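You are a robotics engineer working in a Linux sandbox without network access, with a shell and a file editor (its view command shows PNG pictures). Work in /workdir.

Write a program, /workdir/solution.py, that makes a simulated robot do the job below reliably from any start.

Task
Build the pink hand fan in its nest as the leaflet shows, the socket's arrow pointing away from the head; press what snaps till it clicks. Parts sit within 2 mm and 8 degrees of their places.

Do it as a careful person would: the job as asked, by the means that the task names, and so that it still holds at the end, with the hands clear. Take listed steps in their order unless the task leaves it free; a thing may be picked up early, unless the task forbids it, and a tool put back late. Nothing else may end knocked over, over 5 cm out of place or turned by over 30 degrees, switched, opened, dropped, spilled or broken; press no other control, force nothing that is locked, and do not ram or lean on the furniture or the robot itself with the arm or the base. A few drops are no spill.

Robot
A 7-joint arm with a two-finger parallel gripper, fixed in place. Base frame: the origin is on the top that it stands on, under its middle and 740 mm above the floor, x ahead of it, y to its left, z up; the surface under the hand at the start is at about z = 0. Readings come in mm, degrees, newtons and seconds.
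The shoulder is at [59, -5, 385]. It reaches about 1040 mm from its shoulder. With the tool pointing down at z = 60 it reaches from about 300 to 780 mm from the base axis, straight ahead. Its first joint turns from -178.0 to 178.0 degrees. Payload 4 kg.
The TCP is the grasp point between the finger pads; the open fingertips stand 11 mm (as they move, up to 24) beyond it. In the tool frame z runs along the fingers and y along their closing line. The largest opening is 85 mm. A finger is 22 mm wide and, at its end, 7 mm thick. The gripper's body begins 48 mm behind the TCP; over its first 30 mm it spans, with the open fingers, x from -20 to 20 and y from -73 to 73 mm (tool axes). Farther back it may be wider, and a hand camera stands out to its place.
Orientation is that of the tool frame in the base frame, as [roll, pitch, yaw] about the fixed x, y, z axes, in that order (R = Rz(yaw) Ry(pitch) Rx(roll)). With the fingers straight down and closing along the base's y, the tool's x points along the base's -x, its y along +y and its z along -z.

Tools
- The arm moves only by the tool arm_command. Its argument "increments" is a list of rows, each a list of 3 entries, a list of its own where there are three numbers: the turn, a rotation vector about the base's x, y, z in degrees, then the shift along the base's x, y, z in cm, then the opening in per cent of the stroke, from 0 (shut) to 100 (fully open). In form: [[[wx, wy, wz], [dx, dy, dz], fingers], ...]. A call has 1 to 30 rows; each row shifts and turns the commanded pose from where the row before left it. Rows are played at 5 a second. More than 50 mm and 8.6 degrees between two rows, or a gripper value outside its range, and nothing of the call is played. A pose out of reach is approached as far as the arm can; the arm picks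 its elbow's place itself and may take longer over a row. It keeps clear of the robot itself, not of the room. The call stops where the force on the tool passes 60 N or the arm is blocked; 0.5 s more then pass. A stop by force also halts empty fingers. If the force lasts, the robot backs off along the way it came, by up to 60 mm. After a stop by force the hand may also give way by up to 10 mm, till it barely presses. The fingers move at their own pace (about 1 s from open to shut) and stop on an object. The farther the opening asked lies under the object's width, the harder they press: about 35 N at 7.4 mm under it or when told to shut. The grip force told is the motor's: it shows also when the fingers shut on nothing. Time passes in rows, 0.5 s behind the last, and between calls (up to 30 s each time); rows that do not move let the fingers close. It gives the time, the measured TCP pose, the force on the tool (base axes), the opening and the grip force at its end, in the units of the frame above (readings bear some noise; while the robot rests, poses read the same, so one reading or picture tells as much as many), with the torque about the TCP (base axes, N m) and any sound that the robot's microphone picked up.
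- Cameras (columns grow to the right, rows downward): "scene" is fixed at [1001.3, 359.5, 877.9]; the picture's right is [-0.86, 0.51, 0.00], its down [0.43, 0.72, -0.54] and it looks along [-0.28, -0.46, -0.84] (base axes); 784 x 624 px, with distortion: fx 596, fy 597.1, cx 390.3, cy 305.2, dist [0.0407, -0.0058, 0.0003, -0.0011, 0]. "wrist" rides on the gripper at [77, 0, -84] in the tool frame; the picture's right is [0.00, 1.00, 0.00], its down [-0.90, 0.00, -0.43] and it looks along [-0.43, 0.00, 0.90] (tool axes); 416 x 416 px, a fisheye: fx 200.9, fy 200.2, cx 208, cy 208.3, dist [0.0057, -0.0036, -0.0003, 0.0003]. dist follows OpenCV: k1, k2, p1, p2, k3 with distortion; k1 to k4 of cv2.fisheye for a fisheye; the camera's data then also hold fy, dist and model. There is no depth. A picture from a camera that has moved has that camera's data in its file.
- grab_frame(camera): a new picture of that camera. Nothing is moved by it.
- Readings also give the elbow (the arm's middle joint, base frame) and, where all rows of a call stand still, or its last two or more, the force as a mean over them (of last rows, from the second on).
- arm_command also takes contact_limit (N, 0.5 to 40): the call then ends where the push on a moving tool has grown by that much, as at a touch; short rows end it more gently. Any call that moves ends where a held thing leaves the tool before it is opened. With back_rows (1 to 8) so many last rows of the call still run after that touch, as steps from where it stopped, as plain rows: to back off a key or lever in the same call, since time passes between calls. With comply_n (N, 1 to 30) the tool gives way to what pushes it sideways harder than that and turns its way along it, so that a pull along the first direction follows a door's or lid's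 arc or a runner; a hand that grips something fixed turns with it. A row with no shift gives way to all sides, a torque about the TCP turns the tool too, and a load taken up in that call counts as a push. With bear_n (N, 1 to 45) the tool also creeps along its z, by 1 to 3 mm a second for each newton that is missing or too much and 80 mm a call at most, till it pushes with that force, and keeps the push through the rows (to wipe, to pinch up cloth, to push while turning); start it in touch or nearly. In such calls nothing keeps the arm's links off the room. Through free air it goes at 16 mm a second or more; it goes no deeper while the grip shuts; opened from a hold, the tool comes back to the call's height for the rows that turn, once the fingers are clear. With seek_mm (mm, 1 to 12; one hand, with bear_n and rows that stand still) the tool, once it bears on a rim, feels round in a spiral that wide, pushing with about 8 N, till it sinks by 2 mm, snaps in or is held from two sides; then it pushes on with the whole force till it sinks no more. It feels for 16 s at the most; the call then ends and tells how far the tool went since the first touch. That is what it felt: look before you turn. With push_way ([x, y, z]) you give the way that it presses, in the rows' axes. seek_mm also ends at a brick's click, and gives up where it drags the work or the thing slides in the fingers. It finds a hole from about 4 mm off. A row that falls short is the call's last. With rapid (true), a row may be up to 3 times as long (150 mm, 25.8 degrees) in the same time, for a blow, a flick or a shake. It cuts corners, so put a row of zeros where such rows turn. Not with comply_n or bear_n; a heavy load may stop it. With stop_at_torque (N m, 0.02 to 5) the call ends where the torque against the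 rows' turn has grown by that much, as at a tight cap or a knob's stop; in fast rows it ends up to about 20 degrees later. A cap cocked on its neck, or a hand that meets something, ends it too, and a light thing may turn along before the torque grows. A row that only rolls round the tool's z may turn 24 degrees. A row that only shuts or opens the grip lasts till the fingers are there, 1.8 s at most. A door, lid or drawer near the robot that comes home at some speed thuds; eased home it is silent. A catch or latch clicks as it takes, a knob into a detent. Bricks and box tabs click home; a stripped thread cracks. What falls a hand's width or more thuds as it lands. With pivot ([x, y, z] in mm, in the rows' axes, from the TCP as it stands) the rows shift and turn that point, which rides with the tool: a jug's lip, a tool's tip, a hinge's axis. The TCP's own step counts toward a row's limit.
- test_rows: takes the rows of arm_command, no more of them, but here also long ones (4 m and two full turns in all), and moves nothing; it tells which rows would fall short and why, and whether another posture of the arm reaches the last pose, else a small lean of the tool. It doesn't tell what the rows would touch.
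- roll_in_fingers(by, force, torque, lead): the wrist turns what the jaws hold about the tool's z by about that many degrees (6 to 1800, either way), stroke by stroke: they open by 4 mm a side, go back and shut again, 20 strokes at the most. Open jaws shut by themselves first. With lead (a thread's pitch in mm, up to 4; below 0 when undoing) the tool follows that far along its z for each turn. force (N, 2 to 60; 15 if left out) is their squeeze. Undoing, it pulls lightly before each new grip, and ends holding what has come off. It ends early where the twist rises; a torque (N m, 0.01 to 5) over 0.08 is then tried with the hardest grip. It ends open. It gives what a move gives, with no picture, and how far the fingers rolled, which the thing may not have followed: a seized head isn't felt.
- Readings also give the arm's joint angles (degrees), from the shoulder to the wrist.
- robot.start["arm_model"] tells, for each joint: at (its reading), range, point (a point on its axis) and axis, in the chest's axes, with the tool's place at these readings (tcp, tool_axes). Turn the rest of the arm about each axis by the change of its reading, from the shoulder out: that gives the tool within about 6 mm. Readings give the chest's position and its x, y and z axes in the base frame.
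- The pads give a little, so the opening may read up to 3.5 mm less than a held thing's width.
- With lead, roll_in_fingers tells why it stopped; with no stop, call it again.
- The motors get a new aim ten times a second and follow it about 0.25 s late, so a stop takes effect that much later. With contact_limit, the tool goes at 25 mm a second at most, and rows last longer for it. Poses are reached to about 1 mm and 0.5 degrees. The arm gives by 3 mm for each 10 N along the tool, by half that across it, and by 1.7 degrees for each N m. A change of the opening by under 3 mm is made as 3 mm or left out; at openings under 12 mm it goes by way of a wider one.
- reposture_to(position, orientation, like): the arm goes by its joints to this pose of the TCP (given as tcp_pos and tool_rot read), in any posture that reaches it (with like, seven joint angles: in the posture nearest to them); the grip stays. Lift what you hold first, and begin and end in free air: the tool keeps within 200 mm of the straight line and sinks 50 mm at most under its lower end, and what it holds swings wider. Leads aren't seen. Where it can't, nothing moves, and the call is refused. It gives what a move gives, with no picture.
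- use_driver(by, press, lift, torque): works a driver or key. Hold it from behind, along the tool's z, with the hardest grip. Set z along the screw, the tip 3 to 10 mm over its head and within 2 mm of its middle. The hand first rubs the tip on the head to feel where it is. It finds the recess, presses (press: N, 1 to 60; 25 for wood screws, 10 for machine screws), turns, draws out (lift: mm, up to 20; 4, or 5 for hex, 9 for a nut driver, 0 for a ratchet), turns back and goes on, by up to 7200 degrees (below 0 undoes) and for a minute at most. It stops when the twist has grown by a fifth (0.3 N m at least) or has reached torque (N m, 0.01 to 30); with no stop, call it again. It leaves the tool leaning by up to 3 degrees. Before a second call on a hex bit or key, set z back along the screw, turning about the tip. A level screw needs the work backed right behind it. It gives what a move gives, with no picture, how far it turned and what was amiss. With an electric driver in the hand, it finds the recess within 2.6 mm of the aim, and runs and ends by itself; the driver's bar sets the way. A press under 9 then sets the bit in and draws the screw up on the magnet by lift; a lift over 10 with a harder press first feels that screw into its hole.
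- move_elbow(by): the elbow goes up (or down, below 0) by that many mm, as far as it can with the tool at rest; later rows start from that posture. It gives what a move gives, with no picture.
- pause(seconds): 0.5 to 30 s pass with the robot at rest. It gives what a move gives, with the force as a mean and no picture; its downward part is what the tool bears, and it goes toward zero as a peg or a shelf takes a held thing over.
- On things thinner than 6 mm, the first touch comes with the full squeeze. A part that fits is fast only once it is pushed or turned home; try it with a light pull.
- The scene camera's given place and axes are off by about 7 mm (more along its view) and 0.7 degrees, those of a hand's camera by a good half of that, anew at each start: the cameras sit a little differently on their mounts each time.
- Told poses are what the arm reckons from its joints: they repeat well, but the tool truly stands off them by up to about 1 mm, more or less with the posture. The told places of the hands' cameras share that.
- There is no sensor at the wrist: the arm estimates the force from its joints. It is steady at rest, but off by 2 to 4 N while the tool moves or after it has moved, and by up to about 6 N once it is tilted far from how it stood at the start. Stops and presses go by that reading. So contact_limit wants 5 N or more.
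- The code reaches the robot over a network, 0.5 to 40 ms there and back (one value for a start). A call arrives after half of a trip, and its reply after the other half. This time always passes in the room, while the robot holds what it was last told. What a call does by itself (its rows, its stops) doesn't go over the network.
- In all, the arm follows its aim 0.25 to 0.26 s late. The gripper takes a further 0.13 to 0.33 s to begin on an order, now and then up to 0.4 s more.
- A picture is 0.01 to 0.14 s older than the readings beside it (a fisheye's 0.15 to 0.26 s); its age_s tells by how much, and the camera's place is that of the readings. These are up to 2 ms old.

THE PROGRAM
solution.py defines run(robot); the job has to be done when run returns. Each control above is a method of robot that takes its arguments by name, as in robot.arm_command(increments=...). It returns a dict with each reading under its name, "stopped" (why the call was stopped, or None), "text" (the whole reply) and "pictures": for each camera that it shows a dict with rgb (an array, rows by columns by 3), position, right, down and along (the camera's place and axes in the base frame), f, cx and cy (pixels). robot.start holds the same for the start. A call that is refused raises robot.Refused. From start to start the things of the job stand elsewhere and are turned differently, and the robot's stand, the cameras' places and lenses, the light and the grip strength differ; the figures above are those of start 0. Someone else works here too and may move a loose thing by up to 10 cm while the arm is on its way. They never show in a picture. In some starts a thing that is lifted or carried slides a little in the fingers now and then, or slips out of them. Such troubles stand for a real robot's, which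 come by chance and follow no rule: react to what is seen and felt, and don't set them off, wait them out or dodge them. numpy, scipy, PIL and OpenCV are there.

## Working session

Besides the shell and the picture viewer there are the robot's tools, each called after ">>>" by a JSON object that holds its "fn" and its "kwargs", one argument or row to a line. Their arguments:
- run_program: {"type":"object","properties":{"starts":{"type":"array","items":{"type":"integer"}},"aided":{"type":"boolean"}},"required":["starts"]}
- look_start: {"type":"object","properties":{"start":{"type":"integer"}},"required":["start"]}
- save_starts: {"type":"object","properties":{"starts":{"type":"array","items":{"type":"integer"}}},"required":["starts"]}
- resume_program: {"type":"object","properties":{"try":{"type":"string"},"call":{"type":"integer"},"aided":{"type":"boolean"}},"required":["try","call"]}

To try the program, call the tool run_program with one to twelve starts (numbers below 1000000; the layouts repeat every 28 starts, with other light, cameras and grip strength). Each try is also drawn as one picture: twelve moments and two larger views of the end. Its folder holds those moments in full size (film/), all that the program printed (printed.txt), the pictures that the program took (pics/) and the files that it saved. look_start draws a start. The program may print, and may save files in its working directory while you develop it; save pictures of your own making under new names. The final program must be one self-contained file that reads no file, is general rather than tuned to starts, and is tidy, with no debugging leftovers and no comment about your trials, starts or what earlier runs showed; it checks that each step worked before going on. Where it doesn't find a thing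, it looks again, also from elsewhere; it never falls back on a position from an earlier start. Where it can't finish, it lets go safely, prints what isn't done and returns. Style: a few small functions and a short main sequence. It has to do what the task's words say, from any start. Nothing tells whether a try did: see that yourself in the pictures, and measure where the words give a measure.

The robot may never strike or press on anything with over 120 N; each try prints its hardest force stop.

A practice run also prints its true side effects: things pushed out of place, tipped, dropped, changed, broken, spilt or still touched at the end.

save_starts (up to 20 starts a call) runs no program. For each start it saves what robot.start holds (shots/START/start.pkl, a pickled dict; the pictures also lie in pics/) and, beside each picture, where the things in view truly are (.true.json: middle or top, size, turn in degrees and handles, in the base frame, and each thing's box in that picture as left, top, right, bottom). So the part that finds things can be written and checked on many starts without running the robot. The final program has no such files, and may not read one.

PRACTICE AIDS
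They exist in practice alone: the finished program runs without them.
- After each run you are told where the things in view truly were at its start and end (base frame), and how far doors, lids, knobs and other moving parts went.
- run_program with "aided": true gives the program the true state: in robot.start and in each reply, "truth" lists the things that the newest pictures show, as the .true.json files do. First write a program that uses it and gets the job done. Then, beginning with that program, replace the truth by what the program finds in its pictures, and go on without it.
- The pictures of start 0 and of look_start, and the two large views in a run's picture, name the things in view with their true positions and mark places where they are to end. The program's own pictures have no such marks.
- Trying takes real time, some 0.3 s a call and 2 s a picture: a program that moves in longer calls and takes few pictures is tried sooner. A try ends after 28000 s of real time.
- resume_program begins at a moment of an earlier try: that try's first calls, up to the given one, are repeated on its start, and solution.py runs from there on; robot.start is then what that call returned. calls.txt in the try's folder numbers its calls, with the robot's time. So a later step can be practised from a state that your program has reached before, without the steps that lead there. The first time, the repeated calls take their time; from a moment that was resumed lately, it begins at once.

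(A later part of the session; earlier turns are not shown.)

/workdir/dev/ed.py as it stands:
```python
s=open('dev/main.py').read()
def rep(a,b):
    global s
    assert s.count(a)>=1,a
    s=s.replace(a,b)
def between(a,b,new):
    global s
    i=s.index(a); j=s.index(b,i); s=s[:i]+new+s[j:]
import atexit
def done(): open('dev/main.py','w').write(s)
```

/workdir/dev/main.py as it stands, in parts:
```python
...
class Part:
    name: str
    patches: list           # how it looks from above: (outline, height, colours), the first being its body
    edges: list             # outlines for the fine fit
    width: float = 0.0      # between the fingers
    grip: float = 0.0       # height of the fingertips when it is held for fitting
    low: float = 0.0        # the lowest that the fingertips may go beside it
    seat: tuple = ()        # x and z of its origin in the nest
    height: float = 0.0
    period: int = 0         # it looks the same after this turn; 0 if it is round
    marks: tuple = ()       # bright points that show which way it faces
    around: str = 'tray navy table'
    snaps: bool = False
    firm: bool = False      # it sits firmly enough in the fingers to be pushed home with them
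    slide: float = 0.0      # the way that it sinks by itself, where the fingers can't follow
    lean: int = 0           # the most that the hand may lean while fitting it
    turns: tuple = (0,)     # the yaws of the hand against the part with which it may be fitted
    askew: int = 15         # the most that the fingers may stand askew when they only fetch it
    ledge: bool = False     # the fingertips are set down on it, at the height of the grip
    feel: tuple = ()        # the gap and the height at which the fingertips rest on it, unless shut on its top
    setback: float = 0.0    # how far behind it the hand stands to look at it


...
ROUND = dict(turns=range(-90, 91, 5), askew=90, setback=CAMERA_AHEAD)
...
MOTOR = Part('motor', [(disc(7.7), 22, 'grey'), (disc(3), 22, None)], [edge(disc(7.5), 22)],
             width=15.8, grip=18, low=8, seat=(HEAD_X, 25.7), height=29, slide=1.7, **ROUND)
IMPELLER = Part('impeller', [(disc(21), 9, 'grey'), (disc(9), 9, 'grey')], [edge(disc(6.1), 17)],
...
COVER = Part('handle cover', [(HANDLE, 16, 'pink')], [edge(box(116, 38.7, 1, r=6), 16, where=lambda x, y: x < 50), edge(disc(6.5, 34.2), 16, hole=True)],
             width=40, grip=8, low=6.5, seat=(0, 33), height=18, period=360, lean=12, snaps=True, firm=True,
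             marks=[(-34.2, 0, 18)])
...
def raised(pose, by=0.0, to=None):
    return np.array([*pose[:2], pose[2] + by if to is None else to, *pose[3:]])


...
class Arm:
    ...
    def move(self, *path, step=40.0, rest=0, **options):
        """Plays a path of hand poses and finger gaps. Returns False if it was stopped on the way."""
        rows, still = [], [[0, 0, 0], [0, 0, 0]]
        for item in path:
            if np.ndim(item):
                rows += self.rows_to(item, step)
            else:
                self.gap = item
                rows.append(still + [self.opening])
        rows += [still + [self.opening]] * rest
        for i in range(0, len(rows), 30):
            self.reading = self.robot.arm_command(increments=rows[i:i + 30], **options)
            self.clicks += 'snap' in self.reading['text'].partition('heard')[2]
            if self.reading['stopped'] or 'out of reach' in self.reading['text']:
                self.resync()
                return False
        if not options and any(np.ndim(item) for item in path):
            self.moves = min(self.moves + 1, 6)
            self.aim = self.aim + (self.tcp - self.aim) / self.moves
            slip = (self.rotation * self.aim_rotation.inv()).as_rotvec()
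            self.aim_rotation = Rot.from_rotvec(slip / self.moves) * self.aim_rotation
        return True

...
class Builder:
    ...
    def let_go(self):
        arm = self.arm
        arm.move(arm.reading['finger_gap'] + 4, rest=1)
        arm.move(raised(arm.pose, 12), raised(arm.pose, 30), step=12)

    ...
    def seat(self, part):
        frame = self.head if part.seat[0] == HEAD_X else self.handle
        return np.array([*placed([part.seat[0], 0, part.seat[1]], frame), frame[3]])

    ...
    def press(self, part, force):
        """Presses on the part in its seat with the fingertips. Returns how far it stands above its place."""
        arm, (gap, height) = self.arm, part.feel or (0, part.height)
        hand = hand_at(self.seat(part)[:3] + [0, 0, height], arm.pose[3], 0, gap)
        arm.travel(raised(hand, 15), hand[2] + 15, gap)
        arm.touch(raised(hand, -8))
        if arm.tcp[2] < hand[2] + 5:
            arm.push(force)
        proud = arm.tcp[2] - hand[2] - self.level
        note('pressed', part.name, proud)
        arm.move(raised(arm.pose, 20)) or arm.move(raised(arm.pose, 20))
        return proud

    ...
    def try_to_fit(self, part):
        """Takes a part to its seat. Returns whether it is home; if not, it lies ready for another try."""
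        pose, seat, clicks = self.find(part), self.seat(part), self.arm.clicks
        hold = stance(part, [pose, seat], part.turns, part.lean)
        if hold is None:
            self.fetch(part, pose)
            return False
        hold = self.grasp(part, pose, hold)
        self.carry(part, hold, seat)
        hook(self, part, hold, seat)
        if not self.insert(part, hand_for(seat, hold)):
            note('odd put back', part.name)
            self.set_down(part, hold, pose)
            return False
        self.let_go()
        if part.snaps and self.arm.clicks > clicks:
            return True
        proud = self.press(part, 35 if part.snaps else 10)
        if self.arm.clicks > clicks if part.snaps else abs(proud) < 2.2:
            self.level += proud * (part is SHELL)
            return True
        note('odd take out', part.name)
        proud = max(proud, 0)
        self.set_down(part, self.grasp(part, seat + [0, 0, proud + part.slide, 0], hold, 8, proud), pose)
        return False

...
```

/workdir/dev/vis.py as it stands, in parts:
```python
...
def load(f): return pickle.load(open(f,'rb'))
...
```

>>> {"fn": "run_program", "kwargs": {
  "starts": [1,8],
  "aided": true
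}}

```text
start 1: the program ran to its end; ended at 252 s after 199 calls; force stops 0; side effects: none; picture: runs/029_start1/film.png
truly, at the start (base frame, mm): ribbed handle shell middle [638.0, -277.0, 11.0], turned 88.0 degrees; charging socket block middle [635.0, -387.0, 14.0], turned 88.0 degrees; fan battery cell middle [457.0, -39.0, 9.0], turned 95.0 degrees; switch board middle [572.0, -230.0, 10.0], turned 88.0 degrees; head housing middle [665.0, 207.0, 31.0], turned 66.0 degrees; small motor middle [717.0, 287.0, 19.0], turned 66.0 degrees; front grille middle [541.0, 248.0, 8.0], turned 66.0 degrees; cell clip middle [570.0, -300.0, 11.0], turned 88.0 degrees; button cap middle [568.0, -370.0, 10.0], turned 88.0 degrees; loose impeller middle [652.0, 302.0, 12.0], turned 66.0 degrees; display cap middle [602.0, 223.0, 8.0], turned 66.0 degrees; front ring middle [575.0, 331.0, 9.0], turned 66.0 degrees; handle cover middle [505.0, -298.0, 13.0], turned 88.0 degrees; hand fan leaflet middle [302.0, -122.0, 133.0], turned 84.0 degrees; handle parts tray middle [573.0, -300.0, 7.0], turned 88.0 degrees
truly, at the end (base frame, mm): ribbed handle shell middle [615.0, -63.0, 32.0], turned 90.0 degrees; charging socket block middle [635.0, -387.0, 14.0], turned 88.0 degrees; fan battery cell middle [457.0, -39.0, 9.0], turned 95.0 degrees; switch board middle [572.0, -230.0, 10.0], turned 88.0 degrees; head housing middle [615.0, 23.0, 35.0], turned 89.0 degrees; small motor middle [717.0, 287.0, 19.0], turned 66.0 degrees; front grille middle [541.0, 248.0, 8.0], turned 66.0 degrees; cell clip middle [570.0, -300.0, 11.0], turned 88.0 degrees; button cap middle [568.0, -370.0, 10.0], turned 88.0 degrees; loose impeller middle [652.0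, 302.0, 12.0], turned 66.0 degrees; display cap middle [602.0, 223.0, 8.0], turned 66.0 degrees; front ring middle [575.0, 331.0, 9.0], turned 66.0 degrees; handle cover middle [505.0, -298.0, 13.0], turned 88.0 degrees; head parts tray middle [619.0, 263.0, 7.0], turned 66.0 degrees; handle parts tray middle [573.0, -300.0, 7.0], turned 88.0 degrees; hand fan leaflet middle [302.0, -122.0, 133.0], turned 84.0 degrees
19.6 52.8 g19.6 (35.0, 0); 50.8 g19.6 (35.0, 0); 50.2 g19.6 (35.0, 0); 48.6 g19.6 (35.0, 0); 47.7 g19.6 (41.0, 1); 46.2 g19.1 (35.0, 0); 45.4 g19.1 (35.0, 0); 44.8 g19.6 (35.0, 0)
18.6 52.8 g18.4 (35.0, 0); 50.9 g18.4 (35.0, 0); 50.1 g18.4 (35.0, 0); 48.5 g18.4 (35.0, 0); 48.2 g18.4 (35.0, 0); 46.5 g18.4 (35.0, 0); 45.9 g18.4 (35.0, 0); 44.1 g18.4 (35.0, 0)
22 52.5 g22.3 (35.0, 0); 51.0 g22.1 (35.0, 0); 49.6 g22.1 (35.0, 0); 48.0 g22.1 (39.0, 1); 47.6 g21.6 (40.0, 1); 47.0 g22.1 (39.0, 1); 45.9 g21.6 (40.0, 1); 44.5 g22.1 (41.0, 1)

start 8: the program ran to its end; ended at 242 s after 198 calls; force stops 0; side effects: none; picture: runs/029_start8/film.png
truly, at the start (base frame, mm): ribbed handle shell middle [682.0, -317.0, 11.0], turned 89.0 degrees; charging socket block middle [680.0, -427.0, 14.0], turned 89.0 degrees; fan battery cell middle [533.0, -40.0, 9.0], turned 78.0 degrees; switch board middle [614.0, -271.0, 10.0], turned 89.0 degrees; head housing middle [747.0, 159.0, 31.0], turned 96.0 degrees; small motor middle [752.0, 255.0, 19.0], turned 96.0 degrees; front grille middle [619.0, 133.0, 8.0], turned 96.0 degrees; cell clip middle [613.0, -341.0, 11.0], turned 89.0 degrees; button cap middle [612.0, -411.0, 10.0], turned 89.0 degrees; loose impeller middle [689.0, 235.0, 12.0], turned 96.0 degrees; display cap middle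 [683.0, 142.0, 8.0], turned 96.0 degrees; front ring middle [607.0, 222.0, 9.0], turned 96.0 degrees; handle cover middle [548.0, -340.0, 13.0], turned 89.0 degrees; hand fan leaflet middle [375.0, -55.0, 133.0], turned 88.0 degrees; handle parts tray middle [616.0, -341.0, 7.0], turned 89.0 degrees
truly, at the end (base frame, mm): ribbed handle shell middle [665.0, -113.0, 32.0], turned 90.0 degrees; charging socket block middle [680.0, -427.0, 14.0], turned 89.0 degrees; fan battery cell middle [533.0, -40.0, 9.0], turned 78.0 degrees; switch board middle [614.0, -271.0, 10.0], turned 89.0 degrees; head housing middle [665.0, -25.0, 35.0], turned 91.0 degrees; small motor middle [752.0, 255.0, 19.0], turned 96.0 degrees; front grille middle [619.0, 133.0, 8.0], turned 96.0 degrees; cell clip middle [613.0, -341.0, 11.0], turned 89.0 degrees; button cap middle [612.0, -411.0, 10.0], turned 89.0 degrees; loose impeller middle [689.0, 235.0, 12.0], turned 96.0 degrees; display cap middle [683.0, 142.0, 8.0], turned 96.0 degrees; front ring middle [607.0, 222.0, 9.0], turned 96.0 degrees; handle cover middle [548.0, -340.0, 13.0], turned 89.0 degrees; head parts tray middle [679.0, 185.0, 7.0], turned 96.0 degrees; hand fan leaflet middle [375.0, -55.0, 133.0], turned 88.0 degrees; handle parts tray middle [616.0, -341.0, 7.0], turned 89.0 degrees
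19.6 52.7 g19.2 (35.0, 0); 50.0 g19.2 (35.0, 0); 49.1 g19.2 (35.0, 0); 49.0 g19.2 (35.0, 0); 47.4 g19.2 (35.0, 0); 47.3 g19.2 (35.0, 0); 45.2 g19.2 (35.0, 0); 45.0 g19.6 (40.0, 0)
18.6 52.1 g18.8 (35.0, 0); 49.9 g18.8 (35.0, 0); 49.3 g18.8 (35.0, 0); 48.0 g18.8 (35.0, 0); 47.3 g18.8 (35.0, 0); 46.8 g18.8 (35.0, 0); 46.1 g18.8 (35.0, 0); 44.7 g18.8 (35.0, 0)
22 52.7 g21.6 (35.0, 0); 51.0 g21.6 (35.0, 0); 49.9 g21.6 (35.0, 0); 48.1 g22.0 (39.0, 0); 47.8 g21.1 (40.0, 0); 46.5 g21.1 (40.0, 0); 46.1 g21.1 (41.0, 0); 44.4 g21.1 (39.0, 0)
```

```bash
cd /workdir; cat > dev/hid.py <<'E'
# things that moved while they were not in the fingers
import sys,pickle,glob,numpy as np
def things(r):
    t=r.get('truth') or []; return t['things'] if isinstance(t,dict) else t
lim=float(sys.argv[2]) if len(sys.argv)>2 else 2.5
for d in sorted(glob.glob(f'runs/{sys.argv[1]}*')):
    try: L=pickle.load(open(d+'/log.pkl','rb'))
    except Exception: continue
    last={}; cur=''; out=[]; gap_cmd=100; prevcmd=100; lastnote=''
    for l in L:
        if l[0]=='note':
            if l[2][0] in('fit','grasp','touch','pressed','carried'): cur=l[2][1]; lastnote=l[2][0]
            continue
        if l[0]=='arm_command': prevcmd=l[2]['increments'][0][2]; gap_cmd=l[2]['increments'][-1][2]
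        for x in things(l[3]):
            n=x['name']; c=np.array(x['centre']); t=x.get('tilt',0)
            if n in last:
                dc=c-last[n][0]; dt=t-last[n][1]
                mine=cur and all(w in n for w in cur.split()) and (gap_cmd==0 or prevcmd==0) and lastnote in('grasp','carried','touch','fit')
                if not mine and (np.linalg.norm(dc)>lim or abs(dt)>3): out.append(f'{l[1]} [{cur}:{lastnote}] {n} {dc} tilt {last[n][1]}>{t}')
            last[n]=c,t
    print('==',d,len(out)); print('\n'.join('   '+o for o in out[:int(sys.argv[3]) if len(sys.argv)>3 else 14]))
E
python dev/hid.py 027_start8; python dev/hid.py 027_start14;  python dev/hid.py 021 2.5 12
```

```text
== runs/027_start8 29
   70 [battery cell:touch] fan battery cell [ 0.  0. -5.] tilt 13>11
   163 [motor:fit] boxed wrist strap [ 2. 51.  0.] tilt 0>0
   164 [motor:fit] boxed wrist strap [ -2. -51.   0.] tilt 0>0
   164 [motor:fit] boxed wrist strap [ 2. 51.  0.] tilt 0>0
   165 [motor:fit] boxed wrist strap [ -2. -51.   0.] tilt 0>0
   165 [motor:fit] boxed wrist strap [ 2. 51.  0.] tilt 0>0
   166 [motor:grasp] boxed wrist strap [ -2. -51.   0.] tilt 0>0
   166 [motor:grasp] boxed wrist strap [ 2. 51.  0.] tilt 0>0
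   211 [motor:touch] head housing [ 0.  0. 30.] tilt 0>0
   211 [motor:touch] small motor [ 0.  0. 30.] tilt 0>0
   212 [motor:touch] head housing [ -1.   2. -26.] tilt 0>8
   216 [motor:pressed] boxed wrist strap [ -2. -51.   0.] tilt 0>0
   218 [impeller:fit] boxed wrist strap [ 2. 51.  0.] tilt 0>0
   219 [impeller:fit] boxed wrist strap [ -2. -51.   0.] tilt 0>0
== runs/027_start14 77
   1 [:] boxed wrist strap [-71.   0.   0.] tilt 0>0
   14 [:] boxed wrist strap [71.  0.  0.] tilt 0>0
   14 [:] boxed wrist strap [ 2. 51.  0.] tilt 0>0
   15 [:] boxed wrist strap [ -2. -51.   0.] tilt 0>0
   15 [:] boxed wrist strap [ 2. 51.  0.] tilt 0>0
   83 [battery cell:touch] fan battery cell [-1.  0. -5.] tilt 11>11
   137 [button cap:touch] boxed wrist strap [ -2. -51.   0.] tilt 0>0
   137 [button cap:touch] boxed wrist strap [ 2. 51.  0.] tilt 0>0
   138 [button cap:touch] boxed wrist strap [ -2. -51.   0.] tilt 0>0
   138 [button cap:touch] boxed wrist strap [ 2. 51.  0.] tilt 0>0
   139 [head housing:fit] boxed wrist strap [ -2. -51.   0.] tilt 0>0
   139 [head housing:fit] boxed wrist strap [ 2. 51.  0.] tilt 0>0
   140 [head housing:fit] boxed wrist strap [ -2. -51.   0.] tilt 0>0
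   140 [head housing:fit] boxed wrist strap [ 2. 51.  0.] tilt 0>0
== runs/021_start1 96
   14 [:] boxed wrist strap [ 2. 51.  0.] tilt 0>0
   15 [:] boxed wrist strap [ -2. -51.   0.] tilt 0>0
   15 [:] boxed wrist strap [ 2. 51.  0.] tilt 0>0
   66 [battery cell:touch] fan battery cell [ 0.  0. -4.] tilt 11>11
   117 [button cap:touch] boxed wrist strap [ -2. -51.   0.] tilt 0>0
   119 [head housing:fit] boxed wrist strap [ 2. 51.  0.] tilt 0>0
   120 [head housing:fit] boxed wrist strap [ -2. -51.   0.] tilt 0>0
   120 [head housing:fit] boxed wrist strap [ 2. 51.  0.] tilt 0>0
   121 [head housing:fit] boxed wrist strap [ -2. -51.   0.] tilt 0>0
   121 [head housing:fit] boxed wrist strap [ 2. 51.  0.] tilt 0>0
   122 [head housing:grasp] boxed wrist strap [ -2. -51.   0.] tilt 0>0
   122 [head housing:grasp] boxed wrist strap [ 2. 51.  0.] tilt 0>0
== runs/021_start11 17
   77 [battery cell:touch] fan battery cell [ 0.  0. -4.] tilt 11>11
   151 [motor:fit] boxed wrist strap [ 2. 51.  0.] tilt 0>0
   152 [motor:fit] boxed wrist strap [ -2. -51.   0.] tilt 0>0
   152 [motor:fit] boxed wrist strap [ 2. 51.  0.] tilt 0>0
   153 [motor:fit] boxed wrist strap [ -2. -51.   0.] tilt 0>0
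   153 [motor:fit] boxed wrist strap [ 2. 51.  0.] tilt 0>0
   154 [motor:grasp] boxed wrist strap [ -2. -51.   0.] tilt 0>0
   154 [motor:grasp] boxed wrist strap [ 2. 51.  0.] tilt 0>0
   155 [motor:grasp] boxed wrist strap [ -2. -51.   0.] tilt 0>0
   155 [motor:grasp] boxed wrist strap [ 2. 51.  0.] tilt 0>0
   156 [motor:grasp] boxed wrist strap [ -2. -51.   0.] tilt 0>0
   171 [motor:touch] head housing [ 0. -1. 30.] tilt 0>0
== runs/021_start12 107
   14 [:] boxed wrist strap [ 2. 51.  0.] tilt 0>0
   15 [:] boxed wrist strap [ -2. -51.   0.] tilt 0>0
   15 [:] boxed wrist strap [ 2. 51.  0.] tilt 0>0
   77 [battery cell:touch] fan battery cell [ 1.  0. -4.] tilt 10>11
   128 [button cap:touch] boxed wrist strap [ -2. -51.   0.] tilt 0>0
   130 [head housing:fit] boxed wrist strap [ 2. 51.  0.] tilt 0>0
   131 [head housing:fit] boxed wrist strap [ -2. -51.   0.] tilt 0>0
   131 [head housing:fit] boxed wrist strap [ 2. 51.  0.] tilt 0>0
   132 [head housing:fit] boxed wrist strap [ -2. -51.   0.] tilt 0>0
   132 [head housing:fit] boxed wrist strap [ 2. 51.  0.] tilt 0>0
   133 [head housing:grasp] boxed wrist strap [ -2. -51.   0.] tilt 0>0
   133 [head housing:grasp] boxed wrist strap [ 2. 51.  0.] tilt 0>0
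== runs/021_start13 77
   77 [battery cell:touch] fan battery cell [-1.  0. -4.] tilt 11>11
   150 [motor:fit] boxed wrist strap [ 2. 51.  0.] tilt 0>0
   151 [motor:fit] boxed wrist strap [ -2. -51.   0.] tilt 0>0
   151 [motor:fit] boxed wrist strap [ 2. 51.  0.] tilt 0>0
   152 [motor:fit] boxed wrist strap [ -2. -51.   0.] tilt 0>0
   152 [motor:fit] boxed wrist strap [ 2. 51.  0.] tilt 0>0
   153 [motor:grasp] boxed wrist strap [ -2. -51.   0.] tilt 0>0
   153 [motor:grasp] boxed wrist strap [ 2. 51.  0.] tilt 0>0
   154 [motor:grasp] boxed wrist strap [ -2. -51.   0.] tilt 0>0
   154 [motor:grasp] boxed wrist strap [ 2. 51.  0.] tilt 0>0
   155 [motor:grasp] boxed wrist strap [ -2. -51.   0.] tilt 0>0
   155 [motor:grasp] boxed wrist strap [ 2. 51.  0.] tilt 0>0
== runs/021_start15 44
   1 [:] boxed wrist strap [ -2. -51.   0.] tilt 0>0
   1 [:] boxed wrist strap [  2. 103.   0.] tilt 0>0
   14 [:] boxed wrist strap [  -2. -103.    0.] tilt 0>0
   77 [battery cell:touch] fan battery cell [-1.  1. -4.] tilt 11>11
   143 [head housing:touch] head housing [2. 1. 2.] tilt 11>17
   144 [head housing:pressed] head housing [-4. -2. -3.] tilt 17>8
   149 [motor:fit] boxed wrist strap [ 2. 51.  0.] tilt 0>0
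   149 [motor:fit] boxed wrist strap [ -2. -51.   0.] tilt 0>0
   150 [motor:fit] boxed wrist strap [ 2. 51.  0.] tilt 0>0
   150 [motor:fit] boxed wrist strap [ -2. -51.   0.] tilt 0>0
   151 [motor:fit] boxed wrist strap [ 2. 51.  0.] tilt 0>0
   151 [motor:fit] boxed wrist strap [ -2. -51.   0.] tilt 0>0
== runs/021_start16 35
   66 [battery cell:touch] fan battery cell [-1.  1. -4.] tilt 16>11
   136 [head housing:pressed] boxed wrist strap [ 2. 51.  0.] tilt 0>0
   137 [head housing:pressed] boxed wrist strap [ -2. -51.   0.] tilt 0>0
   137 [head housing:pressed] boxed wrist strap [ 2. 51.  0.] tilt 0>0
   139 [motor:fit] boxed wrist strap [ -2. -51.   0.] tilt 0>0
   158 [motor:touch] head housing [ 0.  0. 30.] tilt 1>1
   158 [motor:touch] small motor [ 0. -1. 30.] tilt 1>1
   159 [motor:touch] head housing [ -1.   0. -30.] tilt 1>0
   167 [impeller:fit] boxed wrist strap [ 2. 51.  0.] tilt 0>0
   168 [impeller:fit] boxed wrist strap [ -2. -51.   0.] tilt 0>0
   168 [impeller:fit] boxed wrist strap [ 2. 51.  0.] tilt 0>0
   169 [impeller:fit] boxed wrist strap [ -2. -51.   0.] tilt 0>0
== runs/021_start4 75
   81 [battery cell:touch] fan battery cell [ 0.  0. -4.] tilt 13>11
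   145 [head housing:fit] boxed wrist strap [-51.   2.   0.] tilt 0>0
   146 [head housing:fit] boxed wrist strap [51. -2.  0.] tilt 0>0
   146 [head housing:fit] boxed wrist strap [-51.   2.   0.] tilt 0>0
   147 [head housing:fit] boxed wrist strap [51. -2.  0.] tilt 0>0
   147 [head housing:fit] boxed wrist strap [-51.   2.   0.] tilt 0>0
   148 [head housing:grasp] boxed wrist strap [51. -2.  0.] tilt 0>0
   148 [head housing:grasp] boxed wrist strap [-51.   2.   0.] tilt 0>0
   149 [head housing:grasp] boxed wrist strap [51. -2.  0.] tilt 0>0
   149 [head housing:grasp] boxed wrist strap [-51.   2.   0.] tilt 0>0
   161 [head housing:pressed] boxed wrist strap [51. -2.  0.] tilt 0>0
   161 [head housing:pressed] boxed wrist strap [-51.   2.   0.] tilt 0>0
== runs/021_start5 73
   1 [:] boxed wrist strap [ -2. -51.   0.] tilt 0>0
   91 [battery cell:touch] fan battery cell [ 0.  0. -5.] tilt 170>169
   145 [head housing:fit] boxed wrist strap [ 2. 51.  0.] tilt 0>0
   146 [head housing:fit] boxed wrist strap [ -2. -51.   0.] tilt 0>0
   146 [head housing:fit] boxed wrist strap [ 2. 51.  0.] tilt 0>0
   147 [head housing:fit] boxed wrist strap [ -2. -51.   0.] tilt 0>0
   147 [head housing:fit] boxed wrist strap [ 2. 51.  0.] tilt 0>0
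   148 [head housing:grasp] boxed wrist strap [ -2. -51.   0.] tilt 0>0
   148 [head housing:grasp] boxed wrist strap [ 2. 51.  0.] tilt 0>0
   149 [head housing:grasp] boxed wrist strap [ -2. -51.   0.] tilt 0>0
   149 [head housing:grasp] boxed wrist strap [ 2. 51.  0.] tilt 0>0
   161 [head housing:pressed] boxed wrist strap [ -2. -51.   0.] tilt 0>0
== runs/021_start8 51
   77 [battery cell:touch] fan battery cell [ 0.  0. -5.] tilt 11>11
   148 [motor:fit] boxed wrist strap [ 2. 51.  0.] tilt 0>0
   149 [motor:fit] boxed wrist strap [ -2. -51.   0.] tilt 0>0
   149 [motor:fit] boxed wrist strap [ 2. 51.  0.] tilt 0>0
   150 [motor:fit] boxed wrist strap [ -2. -51.   0.] tilt 0>0
   150 [motor:fit] boxed wrist strap [ 2. 51.  0.] tilt 0>0
   151 [motor:grasp] boxed wrist strap [ -2. -51.   0.] tilt 0>0
   151 [motor:grasp] boxed wrist strap [ 2. 51.  0.] tilt 0>0
   152 [motor:grasp] boxed wrist strap [ -2. -51.   0.] tilt 0>0
   152 [motor:grasp] boxed wrist strap [ 2. 51.  0.] tilt 0>0
   153 [motor:grasp] boxed wrist strap [ -2. -51.   0.] tilt 0>0
   153 [motor:grasp] boxed wrist strap [ 2. 51.  0.] tilt 0>0
```

```bash
cd /workdir; sed -i "s/            n=x\['name'\]; c=/            n=x['name']\n            if 'boxed' in n: continue\n            c=/" dev/hid.py; sed -i "s/if not mine and (/if not mine and not ('battery' in n and lastnote=='touch' and cur=='battery cell' and np.linalg.norm(dc)<6) and (/" dev/hid.py; python dev/hid.py 027 2.3 9; python dev/hid.py 021 2.3 9 | grep -v "motor:touch"
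```

```text
== runs/027_start1 29
   72 [cell clip:touch] fan battery cell [-1.  1.  0.] tilt 11>6
   73 [cell clip:touch] fan battery cell [1. 0. 0.] tilt 6>11
   186 [motor:touch] head housing [-1.  0. 30.] tilt 1>1
   186 [motor:touch] small motor [ 0.  0. 30.] tilt 1>1
   187 [motor:touch] head housing [  0.  -1. -30.] tilt 1>0
   199 [impeller:touch] small motor [ 0. -1.  0.] tilt 70>78
   213 [impeller:touch] small motor [0. 1. 0.] tilt 78>90
   214 [impeller:touch] small motor [1. 0. 0.] tilt 90>67
   226 [impeller:carried] small motor [ 0. -1.  0.] tilt 67>79
== runs/027_start14 0

== runs/027_start15 0

== runs/027_start8 5
   211 [motor:touch] head housing [ 0.  0. 30.] tilt 0>0
   211 [motor:touch] small motor [ 0.  0. 30.] tilt 0>0
   212 [motor:touch] head housing [ -1.   2. -26.] tilt 0>8
   224 [impeller:touch] head housing [ 1. -1. -4.] tilt 7>0
   224 [impeller:touch] small motor [ 1. -1. -3.] tilt 8>1
== runs/021_start1 3
== runs/021_start11 3
== runs/021_start12 5
   259 [handle cover:carried] fan battery cell [1. 0. 0.] tilt 12>16
   260 [handle cover:touch] fan battery cell [0. 1. 0.] tilt 16>11
== runs/021_start13 2
   253 [handle cover:carried] charging socket block [ 1.  0. -1.] tilt 0>4
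   254 [handle cover:touch] charging socket block [-1.  1.  0.] tilt 4>0
== runs/021_start15 9
   143 [head housing:touch] head housing [2. 1. 2.] tilt 11>17
   144 [head housing:pressed] head housing [-4. -2. -3.] tilt 17>8
   187 [impeller:touch] head housing [ 0. -3. -4.] tilt 8>1
   187 [impeller:touch] small motor [ 1. -4. -2.] tilt 8>1
   188 [impeller:touch] loose impeller [ 1.  1. -4.] tilt 3>17
   189 [impeller:touch] loose impeller [ 2.  1. -2.] tilt 17>29
== runs/021_start16 3
== runs/021_start4 5
   225 [display cap:fit] display cap [-56.  18.   0.] tilt 0>0
   226 [display cap:fit] display cap [-28.   8.   0.] tilt 0>0
== runs/021_start5 0

== runs/021_start8 3
```

```bash
cd /workdir; cat > /tmp/e.py <<'E'
exec(open('dev/ed.py').read())
rep("""    lean: int = 0           # the most""","""    back: float = 0.0       # how far it is drawn back from there, so that the fingers have room to open
    lean: int = 0           # the most""")
rep("height=29, slide=1.7, **ROUND)","height=29, slide=1.7, back=3.8, **ROUND)")
rep("seat=(0, 33), height=18","seat=(-0.9, 33), height=18")
rep("""        arm.move(arm.reading['finger_gap'] + 4, rest=1)
""","""        arm.move(arm.reading['finger_gap'] + 3.6, rest=1)
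""")
rep("""            return False
        self.let_go()
        if part.snaps and""","""            return False
        if part.back:
            self.arm.move(raised(self.arm.pose, to=max(self.arm.pose[2], seat[2] + hold[2] + part.slide + part.back)))
        self.let_go()
        if part.snaps and""")
rep("if part.snaps else abs(proud) < 2.2:","if part.snaps else -1.5 < proud < 2.2:")
rep("""        arm.move(raised(arm.pose, 20)) or arm.move(raised(arm.pose, 20))
""","""        arm.move(raised(arm.pose, 20))
""")
done()
E
python /tmp/e.py; cat dev/main.py dev/dbg.py > solution.py; grep -h "STOP" runs/02[017]*/log.txt | cut -c6-120 | sort | uniq -c | sort -rn | head; grep -h " pressed " runs/027*/log.txt runs/021*/log.txt | awk '{n=$3; if ($4 ~ /^[a-z]/) n=n" "$4; print n, $NF}' | sort | awk '{k=$1" "$2; if ($2 ~ /^-?[0-9]/) k=$1; a[k]=a[k]" "$NF} END {for (k in a) print k, a[k]}'
```

```text
     13 STOP stopped in row 3: it sank and bears again, or is held from two sides; the commanded pose is now the measured o
      1 STOP stopped in row 4: the held thing left the tool; the commanded pose is now the measured one
      1 STOP stopped in row 4: the arm was blocked (hand on something outside); the commanded pose is now the measured one
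      1 STOP stopped in row 10: the held thing left the tool; the commanded pose is now the measured one
socket block  -0.10 0.08 0.08 0.18 0.20 0.30 0.30 0.30 0.30 0.38 0.40 0.40 0.50
handle shell  0.12 0.22 0.22 0.22 0.22 0.22 0.22 0.32 0.32 0.32 0.32 0.32 0.42 0.52
motor  -2.02 0.00 0.00 0.00 0.10 0.10 0.18 0.30 0.30 0.30 2.08 2.40
head housing  -0.09 -6.87 0.01 0.21 0.21 0.23 0.23 0.23 0.33 0.43 0.43 0.43 0.53
front grille  0.15 0.23 0.33 0.35 0.35 0.35 0.45 0.55 0.65 0.65
battery cell  -0.02 0.18 0.20 0.20 0.20 0.30 0.30 0.38 0.38 0.40 0.40 0.40 0.50
front ring  0.01 0.11 0.13
switch board  -0.07 -0.07 -0.07 0.13
display cap  0.00 0.10 0.18 0.20 0.20 0.30 0.30 0.98
```

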